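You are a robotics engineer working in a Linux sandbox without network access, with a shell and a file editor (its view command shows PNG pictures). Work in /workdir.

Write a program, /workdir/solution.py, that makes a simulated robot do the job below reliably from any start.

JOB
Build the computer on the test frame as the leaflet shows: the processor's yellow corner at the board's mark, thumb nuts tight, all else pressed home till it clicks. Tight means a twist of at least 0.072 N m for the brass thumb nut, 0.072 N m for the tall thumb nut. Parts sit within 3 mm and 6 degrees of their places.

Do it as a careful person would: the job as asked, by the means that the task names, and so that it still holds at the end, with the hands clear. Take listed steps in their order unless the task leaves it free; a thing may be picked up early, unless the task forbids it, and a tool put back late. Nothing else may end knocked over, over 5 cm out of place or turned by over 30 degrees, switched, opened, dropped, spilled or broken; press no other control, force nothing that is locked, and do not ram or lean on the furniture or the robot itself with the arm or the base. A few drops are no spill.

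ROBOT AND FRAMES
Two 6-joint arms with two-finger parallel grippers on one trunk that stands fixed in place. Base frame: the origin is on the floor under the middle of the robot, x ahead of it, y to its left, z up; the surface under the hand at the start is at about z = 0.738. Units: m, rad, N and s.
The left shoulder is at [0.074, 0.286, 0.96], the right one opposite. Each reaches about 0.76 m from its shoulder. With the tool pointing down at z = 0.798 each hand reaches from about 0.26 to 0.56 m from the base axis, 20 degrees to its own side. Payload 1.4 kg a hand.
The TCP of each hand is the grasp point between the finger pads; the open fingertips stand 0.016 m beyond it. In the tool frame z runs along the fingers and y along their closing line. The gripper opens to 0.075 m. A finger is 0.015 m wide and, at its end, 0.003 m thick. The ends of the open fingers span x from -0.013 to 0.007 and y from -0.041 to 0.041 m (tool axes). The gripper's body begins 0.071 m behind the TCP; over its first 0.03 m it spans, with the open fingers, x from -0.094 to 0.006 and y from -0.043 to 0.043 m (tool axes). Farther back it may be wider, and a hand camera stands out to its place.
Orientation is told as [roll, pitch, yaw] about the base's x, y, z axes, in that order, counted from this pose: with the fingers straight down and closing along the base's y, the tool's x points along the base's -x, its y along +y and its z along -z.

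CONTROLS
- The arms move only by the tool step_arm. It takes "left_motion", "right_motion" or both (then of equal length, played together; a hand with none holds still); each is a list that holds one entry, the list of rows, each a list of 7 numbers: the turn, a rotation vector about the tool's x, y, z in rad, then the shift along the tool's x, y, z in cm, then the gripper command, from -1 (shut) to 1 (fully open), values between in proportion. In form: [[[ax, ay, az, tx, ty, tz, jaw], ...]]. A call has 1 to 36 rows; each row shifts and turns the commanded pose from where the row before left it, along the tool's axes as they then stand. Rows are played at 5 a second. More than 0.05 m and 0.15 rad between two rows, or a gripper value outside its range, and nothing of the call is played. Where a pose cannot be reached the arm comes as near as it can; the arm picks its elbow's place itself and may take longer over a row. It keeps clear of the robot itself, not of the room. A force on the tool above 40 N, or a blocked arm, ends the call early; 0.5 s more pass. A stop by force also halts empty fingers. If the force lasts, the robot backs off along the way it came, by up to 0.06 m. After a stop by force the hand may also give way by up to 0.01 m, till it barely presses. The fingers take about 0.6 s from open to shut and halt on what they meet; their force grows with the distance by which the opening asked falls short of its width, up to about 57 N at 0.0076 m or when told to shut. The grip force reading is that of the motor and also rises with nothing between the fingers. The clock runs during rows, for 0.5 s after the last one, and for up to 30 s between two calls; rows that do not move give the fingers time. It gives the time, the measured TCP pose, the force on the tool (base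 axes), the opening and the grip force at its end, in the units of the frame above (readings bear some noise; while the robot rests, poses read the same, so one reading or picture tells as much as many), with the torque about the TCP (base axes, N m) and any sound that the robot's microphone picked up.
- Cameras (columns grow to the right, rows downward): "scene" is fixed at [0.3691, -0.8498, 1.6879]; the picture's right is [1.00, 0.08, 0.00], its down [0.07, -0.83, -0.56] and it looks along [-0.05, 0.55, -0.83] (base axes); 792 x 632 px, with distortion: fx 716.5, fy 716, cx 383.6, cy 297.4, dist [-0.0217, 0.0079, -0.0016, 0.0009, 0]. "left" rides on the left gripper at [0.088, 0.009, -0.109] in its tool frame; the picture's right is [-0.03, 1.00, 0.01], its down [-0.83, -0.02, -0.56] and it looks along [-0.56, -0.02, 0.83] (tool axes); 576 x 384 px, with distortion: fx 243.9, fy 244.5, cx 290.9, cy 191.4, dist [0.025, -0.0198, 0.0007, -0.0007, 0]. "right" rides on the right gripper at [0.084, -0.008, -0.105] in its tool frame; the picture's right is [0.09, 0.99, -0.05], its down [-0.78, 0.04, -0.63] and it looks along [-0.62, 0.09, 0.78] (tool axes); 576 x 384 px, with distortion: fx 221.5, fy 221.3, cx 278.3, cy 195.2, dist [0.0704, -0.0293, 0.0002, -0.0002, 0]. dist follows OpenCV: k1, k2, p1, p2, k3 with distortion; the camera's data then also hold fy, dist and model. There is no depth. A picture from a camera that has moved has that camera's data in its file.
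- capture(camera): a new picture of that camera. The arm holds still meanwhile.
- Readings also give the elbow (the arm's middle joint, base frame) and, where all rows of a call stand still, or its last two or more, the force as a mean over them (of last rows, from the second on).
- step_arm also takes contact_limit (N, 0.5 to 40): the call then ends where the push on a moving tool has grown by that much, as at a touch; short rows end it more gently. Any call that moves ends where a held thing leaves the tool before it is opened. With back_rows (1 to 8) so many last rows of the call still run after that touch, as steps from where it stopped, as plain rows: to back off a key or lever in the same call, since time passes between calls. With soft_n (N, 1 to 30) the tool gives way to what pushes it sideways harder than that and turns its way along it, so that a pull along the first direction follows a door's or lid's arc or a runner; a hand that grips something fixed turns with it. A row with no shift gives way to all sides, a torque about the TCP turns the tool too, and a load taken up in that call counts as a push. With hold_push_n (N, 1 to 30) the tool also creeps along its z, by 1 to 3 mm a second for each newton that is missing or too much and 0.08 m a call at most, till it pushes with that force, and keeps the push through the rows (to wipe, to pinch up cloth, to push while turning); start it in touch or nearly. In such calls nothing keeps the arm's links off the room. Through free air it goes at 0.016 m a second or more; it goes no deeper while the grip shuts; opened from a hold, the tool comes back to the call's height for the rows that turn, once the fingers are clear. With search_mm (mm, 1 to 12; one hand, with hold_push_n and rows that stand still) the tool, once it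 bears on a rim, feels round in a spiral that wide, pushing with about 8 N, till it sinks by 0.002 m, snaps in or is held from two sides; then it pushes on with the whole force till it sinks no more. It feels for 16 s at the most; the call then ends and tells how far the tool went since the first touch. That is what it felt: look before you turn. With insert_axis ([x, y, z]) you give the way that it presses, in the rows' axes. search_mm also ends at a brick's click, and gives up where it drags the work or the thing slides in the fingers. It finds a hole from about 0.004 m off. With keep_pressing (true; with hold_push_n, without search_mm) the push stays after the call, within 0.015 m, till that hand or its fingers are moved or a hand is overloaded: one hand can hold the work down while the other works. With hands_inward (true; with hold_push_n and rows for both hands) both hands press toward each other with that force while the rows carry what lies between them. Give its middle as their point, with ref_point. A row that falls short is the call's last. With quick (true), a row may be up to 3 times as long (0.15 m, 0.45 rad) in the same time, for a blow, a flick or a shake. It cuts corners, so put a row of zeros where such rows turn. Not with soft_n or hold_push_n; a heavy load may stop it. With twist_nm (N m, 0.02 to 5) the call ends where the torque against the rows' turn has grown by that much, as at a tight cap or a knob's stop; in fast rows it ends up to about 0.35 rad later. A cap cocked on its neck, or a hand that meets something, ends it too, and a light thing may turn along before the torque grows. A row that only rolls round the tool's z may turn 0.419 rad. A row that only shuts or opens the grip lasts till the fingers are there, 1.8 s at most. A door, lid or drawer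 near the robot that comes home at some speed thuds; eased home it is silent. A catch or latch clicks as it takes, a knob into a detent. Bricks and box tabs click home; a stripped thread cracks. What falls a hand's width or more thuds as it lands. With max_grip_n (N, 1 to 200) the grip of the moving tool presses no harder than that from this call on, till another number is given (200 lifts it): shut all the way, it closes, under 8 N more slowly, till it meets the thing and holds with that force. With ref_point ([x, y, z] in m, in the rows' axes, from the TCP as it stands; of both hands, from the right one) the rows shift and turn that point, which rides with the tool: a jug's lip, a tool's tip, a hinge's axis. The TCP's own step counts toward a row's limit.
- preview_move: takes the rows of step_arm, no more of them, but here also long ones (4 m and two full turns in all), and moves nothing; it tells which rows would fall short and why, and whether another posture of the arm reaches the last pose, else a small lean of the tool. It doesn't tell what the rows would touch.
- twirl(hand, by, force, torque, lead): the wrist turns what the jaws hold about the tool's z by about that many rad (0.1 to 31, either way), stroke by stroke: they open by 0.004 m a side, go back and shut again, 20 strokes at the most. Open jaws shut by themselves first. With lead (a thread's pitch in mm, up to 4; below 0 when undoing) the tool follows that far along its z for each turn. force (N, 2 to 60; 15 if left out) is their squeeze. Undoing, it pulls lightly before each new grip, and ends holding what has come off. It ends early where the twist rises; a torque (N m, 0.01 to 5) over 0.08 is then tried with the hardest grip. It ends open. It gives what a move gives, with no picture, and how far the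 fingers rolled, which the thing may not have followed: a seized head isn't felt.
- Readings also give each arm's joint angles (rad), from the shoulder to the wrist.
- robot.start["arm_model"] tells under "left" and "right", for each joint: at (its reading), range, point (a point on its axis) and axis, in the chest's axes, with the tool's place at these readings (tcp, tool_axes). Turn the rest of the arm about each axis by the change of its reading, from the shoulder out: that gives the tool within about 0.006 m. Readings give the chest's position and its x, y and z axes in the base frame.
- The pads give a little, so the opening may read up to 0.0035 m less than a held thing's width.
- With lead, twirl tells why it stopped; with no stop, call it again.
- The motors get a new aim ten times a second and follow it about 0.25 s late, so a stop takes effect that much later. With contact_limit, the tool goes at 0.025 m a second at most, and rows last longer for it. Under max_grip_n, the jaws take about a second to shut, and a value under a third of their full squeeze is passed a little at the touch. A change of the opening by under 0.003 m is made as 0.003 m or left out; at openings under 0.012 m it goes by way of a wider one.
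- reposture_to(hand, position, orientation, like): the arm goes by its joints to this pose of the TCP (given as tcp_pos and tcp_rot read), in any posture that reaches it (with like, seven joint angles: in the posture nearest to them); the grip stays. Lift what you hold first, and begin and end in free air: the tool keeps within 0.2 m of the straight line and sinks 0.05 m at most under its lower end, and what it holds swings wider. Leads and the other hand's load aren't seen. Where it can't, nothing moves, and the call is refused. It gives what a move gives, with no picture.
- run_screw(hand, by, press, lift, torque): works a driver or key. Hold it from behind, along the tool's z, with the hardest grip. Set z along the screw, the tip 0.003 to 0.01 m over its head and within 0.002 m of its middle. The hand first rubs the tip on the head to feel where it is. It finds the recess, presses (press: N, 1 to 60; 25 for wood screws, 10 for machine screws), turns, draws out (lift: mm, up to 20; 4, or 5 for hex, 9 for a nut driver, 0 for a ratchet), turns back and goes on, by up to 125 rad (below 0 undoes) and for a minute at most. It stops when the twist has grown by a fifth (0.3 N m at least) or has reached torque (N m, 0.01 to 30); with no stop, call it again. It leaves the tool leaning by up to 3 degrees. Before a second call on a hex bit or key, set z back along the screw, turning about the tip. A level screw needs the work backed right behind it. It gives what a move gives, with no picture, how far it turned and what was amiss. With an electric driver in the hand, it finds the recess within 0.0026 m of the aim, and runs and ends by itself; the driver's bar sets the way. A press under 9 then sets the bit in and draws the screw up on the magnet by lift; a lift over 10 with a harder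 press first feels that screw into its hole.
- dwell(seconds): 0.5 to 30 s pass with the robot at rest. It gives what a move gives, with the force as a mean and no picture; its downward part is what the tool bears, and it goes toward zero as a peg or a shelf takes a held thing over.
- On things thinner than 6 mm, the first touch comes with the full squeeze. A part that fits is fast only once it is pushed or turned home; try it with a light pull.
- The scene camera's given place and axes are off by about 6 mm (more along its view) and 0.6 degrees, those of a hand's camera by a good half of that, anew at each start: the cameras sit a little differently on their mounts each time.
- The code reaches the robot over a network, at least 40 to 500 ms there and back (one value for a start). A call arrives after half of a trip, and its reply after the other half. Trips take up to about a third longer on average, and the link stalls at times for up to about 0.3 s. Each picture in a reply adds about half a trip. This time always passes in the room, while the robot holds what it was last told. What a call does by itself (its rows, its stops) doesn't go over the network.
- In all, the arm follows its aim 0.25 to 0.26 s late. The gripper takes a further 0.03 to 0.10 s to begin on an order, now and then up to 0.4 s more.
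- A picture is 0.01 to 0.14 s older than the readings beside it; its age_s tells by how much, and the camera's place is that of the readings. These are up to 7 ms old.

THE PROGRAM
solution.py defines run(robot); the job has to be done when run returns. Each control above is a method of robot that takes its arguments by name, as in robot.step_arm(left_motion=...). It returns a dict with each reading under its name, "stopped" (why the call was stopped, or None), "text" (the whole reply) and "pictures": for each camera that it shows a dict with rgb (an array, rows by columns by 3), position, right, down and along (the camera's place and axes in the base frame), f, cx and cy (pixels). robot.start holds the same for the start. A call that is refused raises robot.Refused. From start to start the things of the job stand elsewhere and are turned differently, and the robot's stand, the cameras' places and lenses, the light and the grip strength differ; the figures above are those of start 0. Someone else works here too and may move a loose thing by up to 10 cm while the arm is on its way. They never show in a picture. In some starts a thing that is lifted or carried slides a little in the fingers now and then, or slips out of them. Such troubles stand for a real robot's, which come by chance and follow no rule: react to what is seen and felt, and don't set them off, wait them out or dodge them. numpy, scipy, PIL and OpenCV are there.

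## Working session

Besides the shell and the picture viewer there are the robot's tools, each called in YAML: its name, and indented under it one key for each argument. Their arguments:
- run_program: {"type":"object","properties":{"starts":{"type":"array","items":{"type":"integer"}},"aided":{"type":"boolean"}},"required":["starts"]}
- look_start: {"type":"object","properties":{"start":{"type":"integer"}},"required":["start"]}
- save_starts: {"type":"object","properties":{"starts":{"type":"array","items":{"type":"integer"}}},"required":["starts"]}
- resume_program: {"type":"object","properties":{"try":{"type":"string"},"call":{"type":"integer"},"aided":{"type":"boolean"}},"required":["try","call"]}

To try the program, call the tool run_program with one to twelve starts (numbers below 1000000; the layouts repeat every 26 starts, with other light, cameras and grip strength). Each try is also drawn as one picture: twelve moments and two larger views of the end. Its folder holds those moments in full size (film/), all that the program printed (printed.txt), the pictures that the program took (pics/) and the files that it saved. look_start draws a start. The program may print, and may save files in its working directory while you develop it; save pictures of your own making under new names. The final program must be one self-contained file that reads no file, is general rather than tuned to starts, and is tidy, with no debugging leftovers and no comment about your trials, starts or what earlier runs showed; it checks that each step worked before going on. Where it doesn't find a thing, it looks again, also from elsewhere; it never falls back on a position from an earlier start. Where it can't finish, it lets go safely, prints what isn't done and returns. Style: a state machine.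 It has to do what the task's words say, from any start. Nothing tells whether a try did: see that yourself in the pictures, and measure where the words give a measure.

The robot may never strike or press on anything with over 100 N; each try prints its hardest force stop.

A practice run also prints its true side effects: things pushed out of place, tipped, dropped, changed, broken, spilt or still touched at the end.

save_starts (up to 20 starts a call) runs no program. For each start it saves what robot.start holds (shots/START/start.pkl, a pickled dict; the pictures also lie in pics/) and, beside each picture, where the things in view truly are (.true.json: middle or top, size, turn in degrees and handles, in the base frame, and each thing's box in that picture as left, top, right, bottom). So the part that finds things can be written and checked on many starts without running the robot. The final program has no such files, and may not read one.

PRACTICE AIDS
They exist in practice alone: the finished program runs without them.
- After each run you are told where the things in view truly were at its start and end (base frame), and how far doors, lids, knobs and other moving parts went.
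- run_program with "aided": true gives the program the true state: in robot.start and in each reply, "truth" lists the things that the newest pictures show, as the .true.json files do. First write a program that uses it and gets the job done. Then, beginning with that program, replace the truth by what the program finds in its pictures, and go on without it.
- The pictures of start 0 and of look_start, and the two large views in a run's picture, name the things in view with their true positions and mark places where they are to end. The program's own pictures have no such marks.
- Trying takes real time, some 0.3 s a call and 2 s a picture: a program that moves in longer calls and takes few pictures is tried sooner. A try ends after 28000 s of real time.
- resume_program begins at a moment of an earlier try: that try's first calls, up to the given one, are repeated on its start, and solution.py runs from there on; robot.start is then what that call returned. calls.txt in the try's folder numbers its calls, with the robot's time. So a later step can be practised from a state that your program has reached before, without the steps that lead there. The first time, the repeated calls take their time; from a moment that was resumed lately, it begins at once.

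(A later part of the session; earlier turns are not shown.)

```bash
cd /workdir && cat src/g_arm.py src/h_world.py
```

```text
# ---------------------------------------------------------------------------------------------
# One arm: where it truly is, and how to move it against its friction
# ---------------------------------------------------------------------------------------------

FULL_OPENING = 0.075
ROW_SHIFT, ROW_TURN, ROWS_PER_CALL = 0.045, 0.135, 36
JOINT_SIGNS = {"left": np.array([-1, 1, 1, 1, 1, 1]), "right": np.array([1, 1, 1, 1, -1, -1])}
JOINT_ZEROS = np.array([0, 0, 1, 1, 1, 0]) * np.pi / 2
BIAS_LIMITS = np.array([4, 16, 18, 20, 15, 8]) * 1e-3
LONGEST_LEAD = 0.45  # rad by which a command may lead a joint before the robot takes it for blocked
POSE_NOISE = (1.3, 0.16)  # of the tool's turn (rad) and place (m), for each radian of noise in the joint angles
GREY_PATCH = np.array([(6, y, z) for y in range(-30, 31, 2) for z in range(-85, -74, 2)]) * MM


class Setback(Exception):
    """A step did not work out and has to be tried again."""


def camera_pose(picture):
    u, _, v = np.linalg.svd(np.c_[picture["right"], picture["down"], picture["along"]])
    return pose(u @ v, picture["position"])


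class Arm:
    """q holds the angles that the motors read. All poses passed in or out are true ones."""

    UNFORESEEN = np.array([1.6, 0.7, 0.8, 1.1, 1.0, 0.8]) * 1e-3

    def __init__(self, robot, hand, belief, trunk):
        self.robot, self.hand, self.trunk = robot, hand, trunk
        self.base = UnknownPose(belief, inverse(trunk.T) @ shift(SHOULDER[hand]), spread((0.3, 0.3, 0.05), 2))
        self.mount = UnknownPose(belief, np.eye(4), spread(0.4, 4.0))
        self.offsets = Unknown(belief, np.zeros(6), [0.015, 0.015, 0.015, 0.035, 0.035, 0.035])
        self.sag = Unknown(belief, np.array([0, 0.8, 0.8, 5, 3, 0]) * 1e-3, np.array([0, 0.4, 0.5, 2, 3, 0]) * 1e-3)
        self.lash = Unknown(belief, np.array([2.8, 1.2, 0.1, 0.3, 0.8, 0.8]) * 1e-3, 0.5e-3)
        self.unforeseen = Unknown(belief, np.zeros(6), self.UNFORESEEN)
        self.side, self.bias, self.effort, self.band_gain = np.zeros(6), np.zeros(6), np.zeros(6), np.ones(6)
        self.q, self.heard, self.jaws, self.squeeze = None, "", FULL_OPENING, 200
        self.weight, self.load_middle = 0.0, np.zeros(3)
        self.take(robot.start)
        self.command, self.stopped = self.read_pose(), False
        picture = self.capture()
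        self.mount.T = inverse(self.command) @ camera_pose(picture)
        view = View(picture, 1, None)
        grey = view.rgb[view.cells(view.project(apply(inverse(self.mount.T), GREY_PATCH)))].mean(0)
        self.tint = (grey / grey.mean()) ** 0.9
        self.wood = View(picture, self.tint, None).wood

    def read_pose(self):
        axes = Rotation.from_euler("xyz", self.reply[self.hand + "_tcp_rot"]).as_matrix()
        return pose(axes, self.reply[self.hand + "_tcp_pos"]) @ DOWN

    def take(self, reply):
        """Note a reply. Its coarse joint angles are refined by its tool pose."""
        self.reply, self.opening = reply, reply[self.hand + "_opening"]
        self.heard += reply["text"]
        q = (np.delete(reply[self.hand + "_joint angles"], 2) - JOINT_ZEROS) * JOINT_SIGNS[self.hand]
        J, miss = jacobian(self.hand, q), to_twist(inverse(tool_pose(self.hand, q)) @ self.read_pose())
        q = q + J.T @ np.linalg.solve(J @ J.T + np.diag(np.repeat(POSE_NOISE, 3) ** 2), miss)
        if self.q is not None:
            moved = q - self.q
            self.side = np.clip(self.side + moved / 0.004, -1, 1)
            self.fade(np.exp(-abs(moved) / np.array([0.02, 0.15, 0.15, 0.15, 0.15, 0.15]) - 0.05))
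        self.q = q

    def fade(self, kept):
        """Keep only these shares of the errors that belong to one posture."""
        self.unforeseen.value *= kept
        self.unforeseen.derive(kept[:, None] * self.unforeseen.J)
        self.unforeseen.loosen(np.diag((1 - kept ** 2) * self.UNFORESEEN ** 2))

    def capture(self):
        reply = self.robot.capture(camera=self.hand)
        self.heard += reply["text"]
        return reply["pictures"][self.hand]

    def errors(self, q, side):
        """True angles less read ones."""
        load = gravity_torques(self.hand, q) - self.effort
        return self.offsets.value + self.sag.value * load - self.lash.value * side + self.unforeseen.value

    def footing(self):
        return self.trunk.placed() @ self.base.placed() @ shift(-SHOULDER[self.hand])

    def placed(self):
        true = self.q + self.errors(self.q, self.side)
        J = (self.offsets.J + (gravity_torques(self.hand, self.q) - self.effort)[:, None] * self.sag.J
             - self.side[:, None] * self.lash.J + self.unforeseen.J)
        return self.footing() @ Placed(tool_pose(self.hand, true), jacobian(self.hand, true) @ J)

    @property
    def T(self):
        return self.pose_at(self.q + self.errors(self.q, self.side))

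    def camera(self):
        return self.placed() @ self.mount.placed()

    def pose_at(self, angles):
        return self.footing().T @ tool_pose(self.hand, angles)

    def angles(self, T):
        return joints_for(self.hand, inverse(self.footing().T) @ T)[0]

    def room(self, T):
        """The room (rad) that is left to the arm's limits at pose(s) T."""
        q, room = joints_for(self.hand, inverse(self.footing().T) @ T)
        q = q - self.offsets.value
        return np.minimum(room, np.minimum(q - LOWEST, HIGHEST - q).min(-1))

    def nearest(self, T):
        """Pose(s) as close to T as the arm's limits allow."""
        return self.pose_at(np.clip(self.angles(T), LOWEST + self.offsets.value + 0.02, HIGHEST + self.offsets.value - 0.02))

    def unswung(self, T, point):
        """T tipped a little about a point, so that the first joint, which has much play, need not move."""
        def tipped(angle):
            return shift(point) @ from_twist(np.r_[angle * outward, 0, 0, 0]) @ shift(-point) @ T

        outward, swing = unit((point - SHOULDER[self.hand]) * (1, 1, 0)), self.angles(T)[0]
        angle = 0.01 * (self.angles(self.T)[0] - swing) / (self.angles(tipped(0.01))[0] - swing)
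        return tipped(angle) if abs(angle) < 0.025 else T

    def nodded(self, T, heights):
        """T raised by the second joint alone, which leaves the others at rest."""
        reach = norm((T[:3, 3] - SHOULDER[self.hand])[:2])
        return self.pose_at(self.angles(T) - np.outer(heights, np.eye(6)[1]) / reach)

    def band(self, q):
        """How far the command has to lead a joint to keep it sliding."""
        load = abs(gravity_torques(self.hand, q) - self.effort)
        return self.band_gain * (np.array([3.8, 2, 1, 6.5, 7, 6.5]) + np.array([0, 1.1, 1, 1, 1, 0]) * load) * 1e-3

    def efforts(self, T, force=0 * UP, lever=0 * UP):
        """Joint torques with which the tool at T bears its load, and pushes with a force at the end of a lever."""
        moment = np.cross(lever, force) + np.cross(T[:3, :3] @ self.load_middle, self.weight * UP)
        return jacobian(self.hand, self.angles(T)).T @ (np.array([moment, force + self.weight * UP]) @ T[:3, :3]).ravel()

    def strength(self, T, point):
        """How hard the tool at T can push down at a point."""
        lead, q = (self.efforts(T, -UP, point - T[:3, 3]) - self.efforts(T)) / STIFFNESS, self.angles(T) - self.offsets.value
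        room = np.clip(np.where(lead > 0, HIGHEST - q, q - LOWEST) - 0.02, 0, LONGEST_LEAD)
        return (room / np.maximum(abs(lead), 1e-6)).min()

    def lead(self):
        return joints_for(self.hand, self.command)[0] - self.q

    def send(self, commands, quick=False):
        """Play rows that take the commanded pose through these joint angles."""
        aims, last = [], joints_for(self.hand, self.command)[0]
        for q in np.clip(commands, LOWEST + 0.005, HIGHEST - 0.005):
            for count in itertools.count(1):
                poses = tool_pose(self.hand, np.linspace(last, q, count + 1))
                steps = to_twist(inverse(poses[:-1]) @ poses[1:])
                if norm(steps[:, :3]).max() < ROW_TURN * (3 if quick else 1) and norm(steps[:, 3:]).max() < ROW_SHIFT:
                    break
            aims += list(poses[1:])
            last = q
        for first in range(0, len(aims), ROWS_PER_CALL):
            rows = []
            for aim in aims[first:first + ROWS_PER_CALL]:
                step = to_twist(inverse(self.command) @ aim)
                step = np.r_[step[:3].round(3), step[3:].round(4)]
                self.command = self.command @ from_twist(step)
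                rows.append([*step[:3].tolist(), *(step[3:] * 100).tolist(), 2 * self.jaws / FULL_OPENING - 1])
            self.take(self.robot.step_arm(**{self.hand + "_motion": [rows]}, max_grip_n=self.squeeze, quick=quick))
            if self.reply["stopped"] or "out of reach" in self.reply["text"]:
                why = self.reply["stopped"] or "out of reach"
                self.command, self.effort, self.stopped = tool_pose(self.hand, self.q), np.zeros(6), True
                raise Setback(f"the {self.hand} arm was stopped: {why}")

    def resync(self):
        """Make sure of the commanded pose after the robot has moved it by itself."""
        here = tool_pose(self.hand, self.q)
        self.take(self.robot.reposture_to(
            hand=self.hand, position=here[:3, 3].tolist(),
            orientation=Rotation.from_matrix((here @ DOWN)[:3, :3]).as_euler("xyz").tolist(),
            like=np.insert(self.q * JOINT_SIGNS[self.hand] + JOINT_ZEROS, 2, 0).tolist()))
        self.command, self.stopped = here, False

    def course(self, poses, force=0 * UP):
        """Commands that lead the joints through poses; the angles to be read at the end; and how far each joint will
        have gone by then since it last turned back."""
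        self.effort = self.efforts(self.T, force)
        last, side = self.q + self.errors(self.q, self.side), self.side
        strain = np.clip((self.lead() - self.bias - self.effort / STIFFNESS) / self.band(self.q), -1, 1)
        commands, travel = [], np.zeros(6)
        for T, true in zip(poses, self.angles(np.array(poses))):
            step, last, self.effort = true - last, true, self.efforts(T, force)
            travel = np.where(step * travel < 0, 0, travel) + step
            strain, side = (np.clip(state + step / 0.0015, -1, 1) for state in (strain, side))
            q = true - self.errors(true, side)
            strain[0] *= abs(travel[0]) > 0.0005
            commands.append(q + self.bias + self.band(q) * strain + self.effort / STIFFNESS)
        return commands, q, travel

    def follow(self, poses, free=True, quick=False):
        """Go through poses, one a row. In free air, learn from what is left of the way."""
        commands, q, travel = self.course(poses)
        self.send(commands, quick)
        if free:
            miss = np.clip(q - self.q, -0.02, 0.02) * (abs(travel) > 0.003)
            self.bias = np.clip(self.bias + 0.3 * miss, -BIAS_LIMITS, BIAS_LIMITS)
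            lagging = np.clip(miss * np.sign(travel) / self.band(q), -1, 1) * (abs(travel) > 0.01)
            self.band_gain = np.clip(self.band_gain + 0.05 * lagging, 0.5, 1.8)

    def line(self, T, step=0.015, free=True):
        self.follow(straight(self.T, T, step), free)

    def settle(self, T, aside, above, tries=6):
        """Correct until the tool rests at T, within so many millimetres."""
        for _ in range(tries):
            here = self.T
            miss = (here[:3, 3] - T[:3, 3]) / (aside, aside, above)
            if norm(miss) < MM and norm(to_twist(inverse(here) @ T)[:3]) < 0.012:
                return
            self.follow([T])

    def exert(self, T, force, point, before=()):
        """Push with a force at a point, about a pose that is reached through some others."""
        commands, true = self.course(before)[0] if len(before) else [], self.angles(T)
        self.effort = self.efforts(T, force, point - T[:3, 3])
        yielding = np.clip(3 * np.linalg.solve(jacobian(self.hand, true), np.r_[0, 0, 0, unit(force) @ T[:3, :3]]), -1, 1)
        self.send([*commands, true - self.errors(true, self.side) + self.bias + self.band(true) * yielding + self.effort / STIFFNESS])

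    def haul(self, T, force):
        """Go straight to T, pushing with a force all the way."""
        self.send(self.course(straight(self.T, T, 0.005), force)[0])

    def relax(self):
        """Take the strain out of the joints, so that a jolt does not move them."""
        self.effort = np.zeros(6)
        self.send([self.q + self.bias])

    def grip(self, opening, squeeze=200):
        self.jaws, self.squeeze = float(np.clip(opening, 0, FULL_OPENING)), squeeze
        self.weight *= not opening
        self.send([self.q + self.lead()])


# ---------------------------------------------------------------------------------------------
# What is known of the things on the table, kept up to date from the hands' pictures
# ---------------------------------------------------------------------------------------------

class Thing:
    """A part whose pose is kept against its parent: the table, an arm or another thing. No parent: not found."""

    def __init__(self, world, kind):
        self.world, self.kind = world, kind
        self.parent, self.grasp, self.hint, self.home, self.seated = None, None, None, None, False
        self.pose = UnknownPose(world.belief, np.eye(4), 0.0)
        self.evidence, self.looks, self.failures = np.zeros(len(kind.lookalikes)), 0, collections.Counter()

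    def placed(self):
        return self.parent.placed() @ self.pose.placed()

    @property
    def T(self):
        return self.parent.T @ self.pose.T

    @property
    def found(self):
        return self.parent.found if isinstance(self.parent, Thing) else self.parent is not None

    @property
    def shape(self):
        return self.kind.shape.scaled(self.world.size)

    @property
    def middle(self):
        return apply(self.T, self.shape.middle[None])[0]

    @property
    def lookalikes(self):
        return pose(self.kind.lookalikes[:, :3, :3], self.kind.lookalikes[:, :3, 3] * self.world.size)

    @property
    def certainty(self):
        """How strong the evidence is that the part lies this way round."""
        return -self.evidence[1:].max(initial=-np.inf)

    def chain(self):
        """The things that carry this one, the lowest first, and then this one."""
        return [*(self.parent.chain() if isinstance(self.parent, Thing) else ()), self]

    def riders(self):
        return [thing for thing in self.world.things if thing.parent is self]

    def attach(self, parent, placed=None, covariance=0.0, seated=False):
        self.pose.assign(parent.placed().inverse() @ (placed or self.placed()), covariance)
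        self.parent, self.seated = parent, seated

    def lose(self):
        """Forget the pose, but for a hint of where to look."""
        for rider in self.riders() if self.kind is TRAY else ():
            rider.lose()
        self.hint, self.parent = self.T, None

    def relabel(self, turned):
        """Give the part other axes of its own, without moving it."""
        self.pose.assign(self.pose.placed() @ turned, 0.0)
        for rider in self.riders():
            rider.pose.assign(self.world.belief.certain(inverse(turned)) @ rider.pose.placed(), 0.0)

    def play(self, axes, degrees, millimetres):
        return play(self.T, axes, degrees, millimetres)

    def freedom(self):
        """How the part may have moved unnoticed: sliding between the fingers, or on what it lies on."""
        if isinstance(self.parent, Arm):
            return self.play(self.parent.T @ shift((0, 0, 0.01)), (1.5, 8, 1.5), (3, 0.4, 3))
        if self.seated:
            return self.play(shift(self.middle), 0.01, (0.15, 0.15, 0.01))
        tilt = 1.5 if isinstance(self.parent, Thing) else self.kind.wobble
        return self.play(shift(self.middle), (tilt, tilt, 5), (4, 4, min(tilt, 1)))


class World:
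    def __init__(self, robot, kinds):
        self.belief = Belief()
        trunk = UnknownPose(self.belief, shift((0, 0, 0.9)), spread((0.7, 1, 0), 0))
        self.arms = [Arm(robot, hand, self.belief, trunk) for hand in SHOULDER]
        self.scale = Unknown(self.belief, [0.97], 0.04)
        self.table = UnknownPose(self.belief, shift((0, 0, 0.74)), spread(0, (0, 0, 8)))
        self.things = [Thing(self, kind) for kind in kinds]
        self.chart = None

    @property
    def size(self):
        return self.scale.value[0]

    @property
    def level(self):
        return self.table.T[2, 3]

    def sized(self, place):
        """A shift given in mm at full size."""
        offset = np.array(place) * MM
        return Placed(shift(offset * self.size), np.outer(np.r_[0, 0, 0, offset], self.scale.J))

    def known(self, but=()):
        return [thing for thing in self.things if thing.found and thing not in but]

    def of_kind(self, *kinds):
        return [thing for thing in self.things if thing.kind in kinds]

    def held_by(self, arm):
        return next((thing for thing in self.things if thing.parent is arm), None)

    def other(self, arm):
        return self.arms[arm is self.arms[0]]

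    def bodies(self, view, but=()):
        """Shapes and poses, in the camera's axes, of all that may show in a view."""
        eye = inverse(view.arm.T @ view.arm.mount.T)
        hands = [(shape, eye @ arm.T) for arm, shape in view.hands]
        return hands + [(thing.shape, eye @ thing.T) for thing in self.known(but)]

    def look(self, arm):
        """A new picture, with the arms as they stand now."""
        view = View(arm.capture(), arm.tint, arm.wood)
        arm.wood = view.wood
        view.hands = [(copy.copy(one), Shape(finger_solids(one.opening) + palm_solids(one.opening))) for one in (arm, self.other(arm))]
        view.arm = view.hands[0][0]
        return view

    def seen_from(self, view, placed):
        """A pose in the camera's axes. A kit that is larger than believed looks nearer."""
        seen = view.arm.camera().inverse() @ placed
        seen.J[3:] -= np.outer(seen.T[:3, 3] @ seen.T[:3, :3] / self.size, self.scale.J)
        return seen

    def reading(self, seen, fit):
        """A fit as a measurement for the filter."""
        damping = np.linalg.inv(self.belief.covariance(seen.J) + spread(2, 3)) * 0.1
        miss = to_twist(inverse(seen.T) @ fit.pose) + np.linalg.solve(fit.information + damping, fit.gradient)
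        return seen.J, miss, fit.information / 4

    def learn(self, J, miss, information):
        self.belief.update(J, miss, information / max(1, self.belief.surprise(J, miss, information) / 14) ** 2)

    def see_fingers(self, view):
        """The fingers in a picture tell where the camera sits on the hand."""
        seen = view.arm.mount.placed().inverse()
        fit = Fit(view, Shape(finger_solids(view.arm.opening)), seen.T, self.belief.covariance(seen.J) + spread(0.3, 1),
                  [(Shape(palm_solids(view.arm.opening)), seen.T)], (12, 6, 3, 2))
        self.last = fit, 0, 0  #DBG
        if fit.quality > 0.55:
            J, miss, information = self.reading(seen, fit)
            self.learn(J, miss, blunted(information, play(np.eye(4), shift((0, 0, 0.012)), 1.2, 0.4)))

    def tell_apart(self, view, thing, fit, doubt, others):
        """Add to the evidence on which way round a thing lies, and return the fit for the likeliest way."""
        fits = [fit] + [Fit(view, thing.shape, fit.pose @ turned, doubt, others, (5, 3, 2)) for turned in thing.lookalikes[1:]]
        thing.evidence += lookalike_evidence(view, thing.shape, [one.pose for one in fits], others)
        thing.evidence += [one.quality * min(fit.length, 150) for one in fits]
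        best = thing.evidence.argmax()
        thing.relabel(thing.lookalikes[best])
        thing.evidence = np.roll(thing.evidence, -best) - thing.evidence[best]
        return fits[best]

    def track(self, view, thing):
        """Refine a thing's pose. True: it is there; False: it is not; None: the view does not show its place."""
        held, freedom = isinstance(thing.parent, Arm), thing.freedom()
        seen, shape, others = self.seen_from(view, thing.placed()), thing.shape, self.bodies(view, [thing])
        doubt = 2 * self.belief.covariance(seen.J) + spread(0.3, 0.5)
        fit = search(view, shape, seen.T, doubt, others)
        if fit.length < 15:
            return None
        if fit.quality < 0.55 or self.belief.surprise(*self.reading(seen, fit)) > 12:
            moved = search(view, shape, fit.pose, doubt + freedom, others)
            fit = moved if moved.quality > fit.quality + (0.1 if held else 0.02) else fit
        self.last = fit, self.belief.surprise(*self.reading(seen, fit)), self.reading(seen, fit)[1]  #DBG
        if fit.quality < 0.4:
            return False
        if not held and thing.certainty < 400:
            fit = self.tell_apart(view, thing, fit, doubt + 0.1 * freedom, others)
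        J, miss, information = self.reading(self.seen_from(view, thing.placed()), fit)
        for share in (0.03, 0.2, 1, 4):
            if fit.quality > 0.5 and self.belief.surprise(J, miss, information) > 14:
                thing.pose.loosen(share * freedom)
                thing.looks = 0
        thing.looks = thing.looks + 1 if held else 1
        self.learn(J, miss, information / thing.looks ** 2)
        return True
```

```bash
cd /workdir && cat src/i_motion.py src/j_transfer.py
```

```text
# ---------------------------------------------------------------------------------------------
# Keeping clear of things, travelling, and choosing from where to look
# ---------------------------------------------------------------------------------------------

TRUNK_BLOCKS = np.array([[(-0.1, -0.438, 0.77), (0.173, 0.438, 0.876)], [(-0.1, -0.08, 0.77), (0.18, 0.08, 1.3)],
                         *[(place - (0.06, 0.06, 0.1), place + (0.06, 0.06, 0.04)) for place in SHOULDER.values()]])
FINGER_ROWS = [(14.7, -5.8, 5.3, 1.3, 1.3), (11, -7.5, 5.3, 1.5, 1.5), (5, -10.6, 5.2, 1.9, 1.9), (-1, -15.3, 5, 2.4, 2.4),
               (-8, -20.6, 4.4, 3.3, 3), (-16, -28.5, 3.8, 4.6, 3.8), (-26, -41, 2, 7.8, 5.7), (-39, -57, 0, 12, 8)]
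HAND_BLOCKS = np.array([[[-50, -42, -43], [8, 42, 16]], [[-98, -48, -210], [8, 48, -43]], [[8, -25, -140], [110, 25, -92]]]) * MM


def hand_balls(arm, opening):
    """Middles and radii of balls that cover a hand, in the tool's axes."""
    balls = [(x, side * (opening / MM / 2 + y), z, radius) for z, x0, x1, y, radius in FINGER_ROWS
             for x in np.linspace(x0, x1, 5) for side in (-1, 1)]
    balls += [(x, y, z, 15) for x in (-84, -58, -33, -8) for y in (-32, 0, 32) for z in (-60, -88) if y or z < -70]
    balls += [(-44, 0, z, 40) for z in (-120, -155, -190)]
    camera = arm.mount.T[:3, 3] / MM + (6, 0, -8)
    balls += [(*camera, 20), (*(camera - (30, 0, 5)), 12), (*(camera - (60, 0, 10)), 12)]
    return np.array(balls) * MM


def part_balls(shape):
    """Points all over the underside and the top of a part's bounding box."""
    counts = np.ceil((shape.high - shape.low) / 0.02).astype(int) + 1
    axes = [np.linspace(*span) for span in zip(shape.low, shape.high, counts)]
    return np.array([(*point, 0) for point in itertools.product(*axes)])


class Clutter:
    """The table, what else its chart shows, and sets of blocks, each set with its pose."""

    def __init__(self, level, groups, chart=None):
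        self.level, self.groups, self.chart = level, groups, chart

    @classmethod
    def around(cls, world, arm=None, but=()):
        """All that is in the way of an arm; given none, the other hand is left out."""
        groups = [(np.eye(4), TRUNK_BLOCKS)]
        groups += [(thing.T, thing.shape.blocks) for thing in world.known(but) if thing.parent is not arm]
        if arm:
            other = world.other(arm)
            forearm = other.footing().T @ link_poses(other.hand, other.q)[2]
            groups += [(other.T, HAND_BLOCKS + [[-0.02], [0.02]]), (forearm, np.array([[[-0.07, -0.08, -0.05], [0.32, 0.08, 0.13]]]))]
        return cls(world.level, groups, world.chart)

    def gap(self, poses, balls, enough=0.03):
        """For each pose, the least distance of balls that ride on it from the clutter."""
        middles = apply(poses, balls[:, :3])
        radii = np.broadcast_to(balls[:, 3], middles.shape[:-1])
        gaps = np.minimum(middles[..., 2] - self.level - radii, enough)
        if self.chart:
            gaps = np.minimum(gaps, self.chart.to_strange[self.chart.cells(middles)] - radii)
        for T, blocks in self.groups:
            local = (middles - T[:3, 3]) @ T[:3, :3]
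            near = np.maximum(blocks[:, 0].min(0) - local, local - blocks[:, 1].max(0)).max(-1) - radii < gaps
            points, least = local[near], np.inf
            for low, high in blocks if len(points) else ():
                outside = np.maximum(low - points, points - high)
                least = np.minimum(least, norm(np.maximum(outside, 0)) + np.minimum(outside.max(-1), 0))
            gaps[near] = np.minimum(gaps[near], least - radii[near])
        return gaps.min(-1)


def load_balls(world, arm):
    balls, held = hand_balls(arm, arm.opening), world.held_by(arm)
    if held:
        points = part_balls(held.shape)
        balls = np.vstack([balls, np.c_[apply(held.pose.T, points[:, :3]), points[:, 3]]])
    return balls


def inward(arm, T):
    return unit((SHOULDER[arm.hand] - T[..., :3, 3]) * (1, 1, 0))


def lifted(arm, T, height):
    """T raised to a height, and drawn toward the shoulder as far as the arm's reach makes necessary."""
    rise = max(height - T[2, 3], 0)
    for share, back in itertools.product((1, 0.6, 0.3), (0, 0.02, 0.04, 0.07, -0.03)):
        above = shift(share * rise * UP + back * inward(arm, T)) @ T
        if abs(back) <= 0.6 * share * rise and arm.room(above) > 0.015:
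            return above
    return arm.nearest(raised(T, rise))


def travel(world, arm, goal):
    """Take the hand to a pose by the lowest way that is clear."""
    clutter, balls, start = Clutter.around(world, arm), load_balls(world, arm), arm.T
    ends = clutter.gap(np.array([start, goal]), balls)
    best, best_gap, bulge = None, -np.inf, np.clip(2 - abs(np.linspace(-2, 2, 25)), 0, 1)[:, None]
    for tuck, height in itertools.product((0, 0.07, 0.14), world.level + np.array([0, 0.1, 0.14, 0.19, 0.25, 0.32])):
        up, over = lifted(arm, start, height), lifted(arm, goal, height)
        across = arm.pose_at(np.linspace(arm.angles(up), arm.angles(over), 25))
        across = arm.nearest(shift(tuck * bulge * inward(arm, across)) @ across)
        length = norm(np.diff(apply(across, balls[:, :3]), axis=0)).sum(0).max()
        spare = clutter.gap(across, balls).min() - min(0.025, ends.min() - 0.004 + 0.1 * length)
        if spare > best_gap:
            best, best_gap = [up, *across[3:-1:3], over] if tuck else [up, over], spare
        if spare >= 0:
            break
    if best_gap < -0.022:
        raise Setback(f"no clear way for the {arm.hand} hand")
    *way, over = best
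    eased = arm.pose_at(arm.angles(over) + np.clip(arm.angles(way[-1]) - arm.angles(over), -0.03, 0.03))
    arm.follow([*straight(start, way[0], 0.025), *way, eased, *straight(over, goal, 0.025), goal])


def park(world, arm):
    """Take a hand out of the way, to its own side."""
    outward = np.sign(SHOULDER[arm.hand][1])
    rest = shift(SHOULDER[arm.hand]) @ turn(2, outward) @ shift((0.22, 0, 0.03)) @ DOWN
    if norm(arm.T[:3, 3] - rest[:3, 3]) > 0.03:
        travel(world, arm, rest)


def make_way(world, arm, goal):
    """Park the other hand if it is anywhere near this one's way to a pose."""
    other = world.other(arm)
    way = arm.pose_at(np.linspace(arm.angles(arm.T), arm.angles(goal), 8))[:, :2, 3]
    reaching = np.linspace(SHOULDER[other.hand], other.T[:3, 3], 8)[:, :2]
    if norm(way[:, None] - reaching).min() < 0.27:
        park(world, other)


def go(world, arm, goal):
    make_way(world, arm, goal)
    travel(world, arm, goal)


def hidden(world, thing, eyes):
    """For each of some places, the share of a thing's corners that other things or the hand that holds it hide."""
    bodies = [(one.shape, one.T) for one in world.known([thing]) if norm(one.middle - thing.middle) < 0.1 + one.shape.radius]
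    if isinstance(thing.parent, Arm):
        bodies.append((Shape(finger_solids(thing.parent.opening) + palm_solids(thing.parent.opening)), thing.parent.T))
    corners = apply(raised(thing.T, 0.002), np.array(list(itertools.product(*zip(thing.shape.low, thing.shape.high)))))
    return np.array([np.mean(np.max([shape.cast(apply(inverse(T), eye[None])[0], (corners - eye) @ T[:3, :3])[0]
                                     for shape, T in bodies], 0, initial=0) > 1.02) for eye in eyes])


def vantage(world, arm, point, distance, preference, thing=None):
    """The cost of the best pose from which a hand's camera has a point, or a thing there, in view; and that pose.

    preference gives the cost of each direction of view."""
    leans = turn(1, -np.arange(-30, 61, 15) * DEG)[:, None] @ turn(0, np.array([0, -0.4, 0.4]))
    hands = (yaws(24)[:, None] @ leans.reshape(-1, 4, 4) @ DOWN).reshape(-1, 4, 4)
    cameras = hands @ arm.mount.T
    directions = cameras[:, :3, :3] @ unit(np.array([0, -0.33, 1]))
    stretches = np.array([1, 1.2, 1.45, 1.75, 2.1])[:, None]
    poses = shift(point - cameras[:, :3, 3] - distance * stretches[..., None] * directions) @ hands
    way = abs(arm.angles(poses) - arm.q) @ np.array([0.3, 0.1, 0.1, 0.1, 0.3, 0.1])
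    costs = np.where(arm.room(poses) > 0.1, preference(directions) + 2 * (stretches - 1) + way, np.inf).ravel()
    poses, order = poses.reshape(-1, 4, 4), np.argsort(costs)[:np.isfinite(costs).sum()]
    clutter, balls = Clutter.around(world, arm if thing and thing.parent is world.other(arm) else None), load_balls(world, arm)
    clear = (k for batch in np.array_split(order, len(order) // 50 + 1) for k in batch[clutter.gap(poses[batch], balls) > 0.022])
    clear = list(itertools.islice(clear, 150 if thing else 1))
    if not clear:
        return np.inf, None
    costs = costs[clear] + (4 * hidden(world, thing, (poses[clear] @ arm.mount.T)[:, :3, 3]) if thing else 0)
    return costs.min(), poses[clear[costs.argmin()]]


# ---------------------------------------------------------------------------------------------
# Choosing hand and grasp, and where to set a part down when one grasp cannot do it all
# ---------------------------------------------------------------------------------------------

STAND_OFF, ARMS_LENGTH, LEG_COST = 0.035, 0.07, 2.5
ORIENTATIONS = Rotation.from_quat(np.random.default_rng(0).normal(size=(1500, 4))).as_matrix()
SLIDES = np.array([shift(distance * way[:3, 0]) @ turn(2, angle * DEG) for distance in (0, 0.018, 0.034, 0.06, 0.09, 0.12, 0.16)
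                   for way in yaws(12 if distance else 1) for angle in (0, -10, 10, -20, 20, -35, 35, -50, 50)])


def backed_off(poses, distance=STAND_OFF):
    """Where a hand comes from to take hold, and goes to after letting go: back along the fingers, and up."""
    return shift(distance * unit(UP - poses[..., :3, 2])) @ poses


def gape(world, grasp, skew=0.0):
    """How far the jaws open to pass over a part that is skewed against them by some angle."""
    return min(round(grasp.width * world.size / np.cos(skew) + 0.022 * np.tan(skew) + 0.009, 3), FULL_OPENING)


class Leg:
    """What one hand does with a part. It takes the part turned some way round, with the hand off the grasp by a
    misfit. It brings the part to a station, to a meeting with the other hand's grasp, or some way round to its seat."""

    def __init__(self, arm, grasp, turned=UPRIGHT, misfit=UPRIGHT):
        self.arm, self.grasp, self.turned, self.misfit = arm, grasp, turned, misfit
        self.station = self.meeting = self.taker = self.way = None


class Grips:
    """The cost of holding a part with each arm and grasp, for any poses of the part."""

    def __init__(self, world, thing, grasps=None):
        self.world, self.thing, self.grasps = world, thing, grasps or thing.kind.grasps
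        self.tools = np.array([grasp.tool(world.size) for grasp in self.grasps])
        if isinstance(thing.parent, Arm):
            self.tools[self.grasps.index(thing.grasp)] = inverse(thing.pose.T)
        self.clutter = Clutter.around(world, but=[thing])
        own = np.array([[grasp.cost + thing.failures[arm.hand, grasp] for grasp in self.grasps] for arm in world.arms])
        self.own = self.by_clearance(self.tools[None], own[None], Clutter(-np.inf, [(np.eye(4), thing.shape.blocks)]))[0]

    def by_reach(self, hands):
        """Costs by pose, arm and grasp, of hand poses given by pose and grasp."""
        lean, slant = angle_from_up(-hands[..., :3, 2]), abs(hands[..., 2, 1])
        costs = np.stack([np.where((lean < 1.2) & (slant < 0.65), lean ** 2 + 4 * slant, np.inf)] * 2, 1) + self.own
        for a, arm in enumerate(self.world.arms):
            for height in (0, 0.025):
                p, g = np.nonzero(np.isfinite(costs[:, a]))
                room = arm.room(raised(hands[p, g], height))
                costs[p, a, g] += np.where(room > 0.03, 5 * np.maximum(0.25 - room, 0), np.inf)
        return costs

    def by_clearance(self, hands, costs, clutter, skew=0.0):
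        """These costs, raised where the hand comes close to clutter."""
        costs, openings = costs.copy(), np.array([gape(self.world, grasp, skew) for grasp in self.grasps])
        for (a, arm), opening in itertools.product(enumerate(self.world.arms), np.unique(openings)):
            balls = hand_balls(arm, opening)
            balls[:, 3] += 0.03 * np.maximum(-balls[:, 2], 0)
            pairs = np.argwhere(np.isfinite(costs[:, a]) & (openings == opening))
            for p, g in (batch.T for batch in np.array_split(pairs, len(pairs) // 1000 + 1)):
                gap = clutter.gap(hands[p, g], balls, 0.002)
                if clutter is self.clutter:
                    gap = np.minimum(gap, clutter.gap(backed_off(hands[p, g], 0.02), balls, 0.002))
                costs[p, a, g] += np.where(gap > -0.001, 400 * (0.002 - gap), np.inf)
        return costs

    def at(self, T):
        """Costs by arm and grasp of holding the part in a pose, and the ways round that cost least."""
        hands = (T @ self.thing.kind.turns)[:, None] @ self.tools
        costs = self.by_clearance(hands, self.by_reach(hands), self.clutter)
        return costs.min(0), self.thing.kind.turns[costs.argmin(0)]

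    def taking(self):
        """Like at(), for the part as it lies, with the misfits that the closing jaws put right."""
        hands = (self.thing.T @ self.thing.kind.turns)[:, None] @ self.tools
        bites = shift(np.array([grasp.bite for grasp in self.grasps]))
        pivots, wide = shift((hands @ bites)[..., :3, 3]), np.array([grasp.width > 0.025 for grasp in self.grasps])
        best, turned, misfits = np.full(self.own.shape, np.inf), *np.zeros((2, *self.own.shape, 4, 4))
        if isinstance(self.thing.parent, Arm):
            best[self.world.arms.index(self.thing.parent), self.grasps.index(self.thing.grasp)] = 0
            return best, turned + UPRIGHT, misfits + UPRIGHT
        for skew, side in itertools.product(np.arange(0, 36 if self.thing.parent is self.world.table else 1, 7) * DEG, (1, -1)):
            skewed = pivots @ turn(2, side * skew) @ inverse(pivots) @ hands
            costs = self.by_reach(skewed) + 12 * skew + np.where(wide & (skew > 0.3), np.inf, 0)
            costs = self.by_clearance(skewed, np.where(costs < best, costs, np.inf), self.clutter, skew)
            better, way = costs.min(0) < best, costs.argmin(0)
            best[better], turned[better] = costs.min(0)[better], self.thing.kind.turns[way][better]
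            misfits[better] = (inverse(hands) @ skewed)[way, np.arange(len(wide))][better]
        return best, turned, misfits


def free_spots(world, thing, shunned=()):
    """Places on the table with room for a part, spread out, the roomiest first. shunned: circles to keep out of."""
    spots = np.array(list(itertools.product(np.arange(0.2, 0.66, 0.02), np.arange(-0.6, 0.61, 0.02), [world.level + 0.01])))
    clutter, chart = Clutter.around(world, but=[thing]), world.chart
    clutter.level = -np.inf
    room = np.minimum(clutter.gap(shift(spots), np.zeros((1, 4)), 0.2), chart.to_edge[chart.cells(spots)])
    for middle, radius in shunned:
        room = np.minimum(room, norm(spots[:, :2] - middle[:2]) - radius)
    room = np.minimum(room - thing.shape.radius, 0.06) - 0.02 * norm(spots[:, :2] - (0.36, 0))
    chosen = []
    for spot in spots[np.argsort(-room)[:(room > 0.012).sum()]]:
        if all(norm(spot - other) > 0.03 + 0.15 * norm(spot[:2] - (0.36, 0)) for other in chosen):
            chosen.append(spot)
    return np.array(chosen[:16]).reshape(-1, 3)


def stations(world, thing, shunned=()):
    """Poses in which a part may be set down on the table."""
    shape, poses = thing.shape, []
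    for spot, rest in itertools.product(free_spots(world, thing, shunned), thing.kind.rests[list(thing.kind.stable)]):
        height = world.level - ((shape.corners - shape.middle) @ rest[2, :3]).min()
        ways = yaws(12)[:max(12 // len(thing.kind.turns), 1) if rest[2, 2] > 0.9 else 12]
        poses += list(shift((*spot[:2], height)) @ ways @ rest @ shift(-shape.middle))
    return poses


@functools.cache
def passing_costs(world, kind):
    """Costs, by the left hand's grasp and the right hand's, of passing a part from one to the other."""
    tools = np.array([grasp.tool(world.size) for grasp in kind.grasps])
    openings = np.array([gape(world, grasp) for grasp in kind.grasps])
    facing = tools[:, :3, 2] @ tools[:, :3, 2].T
    gaps = np.zeros_like(facing)
    for left, right in itertools.product(np.unique(openings), repeat=2):
        blocks, balls = np.vstack([Shape(finger_solids(left)).blocks, HAND_BLOCKS[1:]]), hand_balls(world.arms[1], right)
        balls[:, 3] += 0.15 * np.maximum(-balls[:, 2], 0)
        for g in np.flatnonzero(openings == left):
            others = (openings == right) & (facing[g] < 0.6)
            gaps[g, others] = Clutter(-np.inf, [(tools[g], blocks)]).gap(tools[others], balls, 0.012)
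    return np.where(gaps > 0.003, LEG_COST + 150 * (0.012 - gaps) + (facing + 0.2) ** 2, np.inf)


def meeting(world, thing, grasps):
    """A pose in the air in which both hands can hold a part, the left and the right with these grasps."""
    places = [(x, y, world.level + z) for x in (0.3, 0.37) for y in (-0.1, 0, 0.1) for z in (0.16, 0.21)]
    poses = (shift(places)[:, None] @ pose(ORIENTATIONS, np.zeros((len(ORIENTATIONS), 3))) @ shift(-thing.shape.middle)).reshape(-1, 4, 4)
    costs, clutter = np.zeros(len(poses)), Clutter.around(world, but=[thing])
    for arm, grasp in zip(world.arms, grasps):
        hands = poses @ grasp.tool(world.size)
        room = np.minimum(arm.room(hands), arm.room(hands @ shift((0, 0, -ARMS_LENGTH))))
        costs += np.where(room > 0.15, 4 * np.maximum(0.5 - room, 0), np.inf) + (1 + (hands @ arm.mount.T)[:, 2, 2]) ** 2
    for k in np.argsort(costs)[:min(np.isfinite(costs).sum(), 40)]:
        if all(clutter.gap(poses[k] @ grasp.tool(world.size) @ shift([(0, 0, 0), (0, 0, -ARMS_LENGTH)]), hand_balls(arm, 0.03)).min() > 0.025
               for arm, grasp in zip(world.arms, grasps)):
            return poses[k], costs[k]
    return None, np.inf


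class Route:
    """The cheapest way to bring a part to a pose. Where circles are shunned, it first goes to a station outside them.

    A hold is an arm with a grasp, numbered arm by arm. The hold changes at stations on the table or from hand to
    hand; each such change is checked in full only once it is part of the cheapest way."""

    def __init__(self, world, thing, goal, shunned=()):
        self.world, self.thing, self.shunned, self.grips = world, thing, shunned, Grips(world, thing)
        self.taking, self.turned, self.misfits = self.grips.taking()
        self.ending, self.ways = self.grips.at(goal)
        self.count, self.ending = len(self.grips.grasps), 1.5 * self.ending
        if isinstance(thing.parent, Arm) and thing.failures[thing.parent.hand, thing.grasp] >= 2:
            self.ending[self.taking == 0] += 4 * LEG_COST
        roundabout = shunned or not (self.taking + self.ending).min() < self.taking.min() + self.ending.min() + LEG_COST
        self.places = stations(world, thing, shunned) if roundabout else []
        turns = thing.kind.turns[::len(thing.kind.turns) // 12 or 1]
        self.holding = np.array([self.grips.by_reach((T @ turns)[:, None] @ self.grips.tools).min(0).ravel() for T in self.places]
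                                + [np.full(2 * self.count, np.inf)])
        self.passing = np.full((2 * self.count, 2 * self.count), np.inf)
        if roundabout and thing.kind.handed:
            costs = passing_costs(world, thing.kind) + (self.grips.own[0][:, None] + self.grips.own[1]) / 4
            self.passing[:self.count, self.count:], self.passing[self.count:, :self.count] = costs, costs.T
        self.station_ways, self.meetings = {}, {}

    def cheapest(self):
        """The holds of the cheapest way, each with the station at which it ends, if at any."""
        onward, choices = self.ending.ravel(), []
        for legs_before in (3, 2, 1, 0):
            leaving = self.holding + onward
            options = self.holding + leaving.min(1)[:, None] + LEG_COST
            if legs_before or not self.shunned:
                options = np.vstack([options, self.passing + onward[:, None], self.ending.ravel()])
            onward = options.min(0)
            choices.insert(0, (options.argmin(0), leaving.argmin(1)))
        hold, way = (self.taking.ravel() + onward).argmin(), []
        self.cost = self.taking.ravel()[hold] + onward[hold]
        for chosen, leavers in choices if np.isfinite(self.cost) else ():
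            station = chosen[hold] if chosen[hold] < len(self.holding) else None
            way.append((hold, station))
            hold = chosen[hold] - len(self.holding) if station is None else leavers[station]
            if hold == 2 * self.count:
                return way
        return way + [(hold, None)] if way else []

    def checked(self, way):
        """Whether all changes of hold on a way have been checked. If not, the first that was not is checked now."""
        for (hold, station), (after, _) in zip(way, way[1:] + [(None, None)]):
            if station is not None and station not in self.station_ways:
                costs, ways = self.grips.at(self.places[station])
                self.holding[station], self.station_ways[station] = costs.ravel(), ways.reshape(-1, 4, 4)
                return False
            if station is None and after is not None and (hold, after) not in self.meetings:
                T, cost = meeting(self.world, self.thing, [self.grips.grasps[k % self.count] for k in sorted((hold, after))])
                self.meetings[hold, after] = self.meetings[after, hold] = T
                self.passing[[hold, after], [after, hold]] += max(cost - 1.5, 0) / 2
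                return False
        return True

    def first_leg(self):
        way = self.cheapest()
        while not self.checked(way):
            way = self.cheapest()
        if not way:
            return None
        (hold, station), grasps = way[0], self.grips.grasps
        a, g = divmod(hold, self.count)
        self.thing.note = '%.1f ' % self.cost + ''.join('LR'[k // self.count] + '%.0f' % (grasps[k % self.count].lean / DEG) + str((grasps[k % self.count].point * 1e3).round().astype(int).tolist()).replace(' ', '') + ('=' if s is None else '_') for k, s in way) + ('~%.0f' % (norm(to_twist(self.misfits[a, g])[:3]) / DEG)).replace('~0', '')  #DBG
        leg = Leg(self.world.arms[a], grasps[g], self.turned[a, g], self.misfits[a, g])
        if station is not None:
            leg.station = self.places[station] @ self.station_ways[station][hold]
        elif len(way) > 1:
            leg.meeting, leg.taker = self.meetings[hold, way[1][0]], grasps[way[1][0] % self.count]
        else:
            leg.way = self.ways[a, g]
        return leg


def astray(home, T):
    """How far pose(s) of a thing are from where it first stood, as a share of what may remain at the end."""
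    moved = to_twist(inverse(home) @ T)
    return np.maximum(norm(moved[..., :3]) / (30 * DEG), norm(moved[..., 3:]) / 0.05)


def clear_slides(world, thing, poses):
    """Whether a thing, with all that it carries, can slide to each of some poses; and the clutter that stays behind."""
    load = [one for one in world.known() if thing in one.chain()]
    clutter, chart = Clutter.around(world, but=load), world.chart
    widest = max(load, key=lambda one: one.shape.radius)
    points = apply(inverse(thing.T) @ widest.T, part_balls(widest.shape)[:, :3])
    balls, beside = np.c_[points, np.zeros(len(points))], Clutter(-np.inf, clutter.groups, chart)
    least = min(0.012, beside.gap(thing.T, balls) - 0.001)
    inside = chart.to_edge[chart.cells(poses[:, :3, 3])] >= min(widest.shape.radius, chart.to_edge[chart.cells(thing.T[:3, 3])])
    return np.array([ok and beside.gap(straight(thing.T, T, 0.02), balls).min() > least for ok, T in zip(inside, poses)]), clutter


def sliding(world, thing, riders=(), leeway=0.75):
    """The leg that slides a thing to where parts that ride on it, each given with its pose, are best within reach.
    None if it stands well enough."""
    home = thing.T if thing.home is None else min(thing.home @ thing.lookalikes, key=lambda T: -np.trace(inverse(T) @ thing.T))
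    poses = np.array([thing.T, *home @ SLIDES])
    far = astray(home, poses)
    costs = np.where(far < leeway, far + 1.5 * (far > 0.75), np.inf)
    for rider, T in riders:
        grips, some = Grips(world, rider), np.isfinite(costs)
        hands = (poses[some] @ inverse(thing.T) @ T)[:, None] @ rider.kind.turns[::len(rider.kind.turns) // 12 or 1]
        costs[some] += 2 * grips.by_reach(hands.reshape(-1, 1, 4, 4) @ grips.tools).reshape(some.sum(), -1).min(1)
    order = np.argsort(costs)[:min((costs < costs[0] - 1).sum(), 250)]
    if not len(order):
        return None
    grips, (clear, clutter) = Grips(world, thing), clear_slides(world, thing, poses[order])
    taking, hands = grips.at(thing.T)[0], poses[order, None] @ grips.tools
    totals = grips.by_clearance(hands, grips.by_reach(hands) + taking + np.where(clear, 2 * costs[order], np.inf)[:, None, None], clutter)
    if not np.isfinite(totals.min()):
        return None
    k, a, g = np.unravel_index(totals.argmin(), totals.shape)
    leg = Leg(world.arms[a], grips.grasps[g])
    leg.station = poses[order[k]]
    trace('slide', 'LR'[a], grips.grasps[g].lean / DEG, grips.grasps[g].width * 1e3, to_twist(inverse(thing.T) @ leg.station)[2:5] * (57, 1e3, 1e3), costs[0], costs[order[k]], taking[a, g])  #DBG
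    return leg
```

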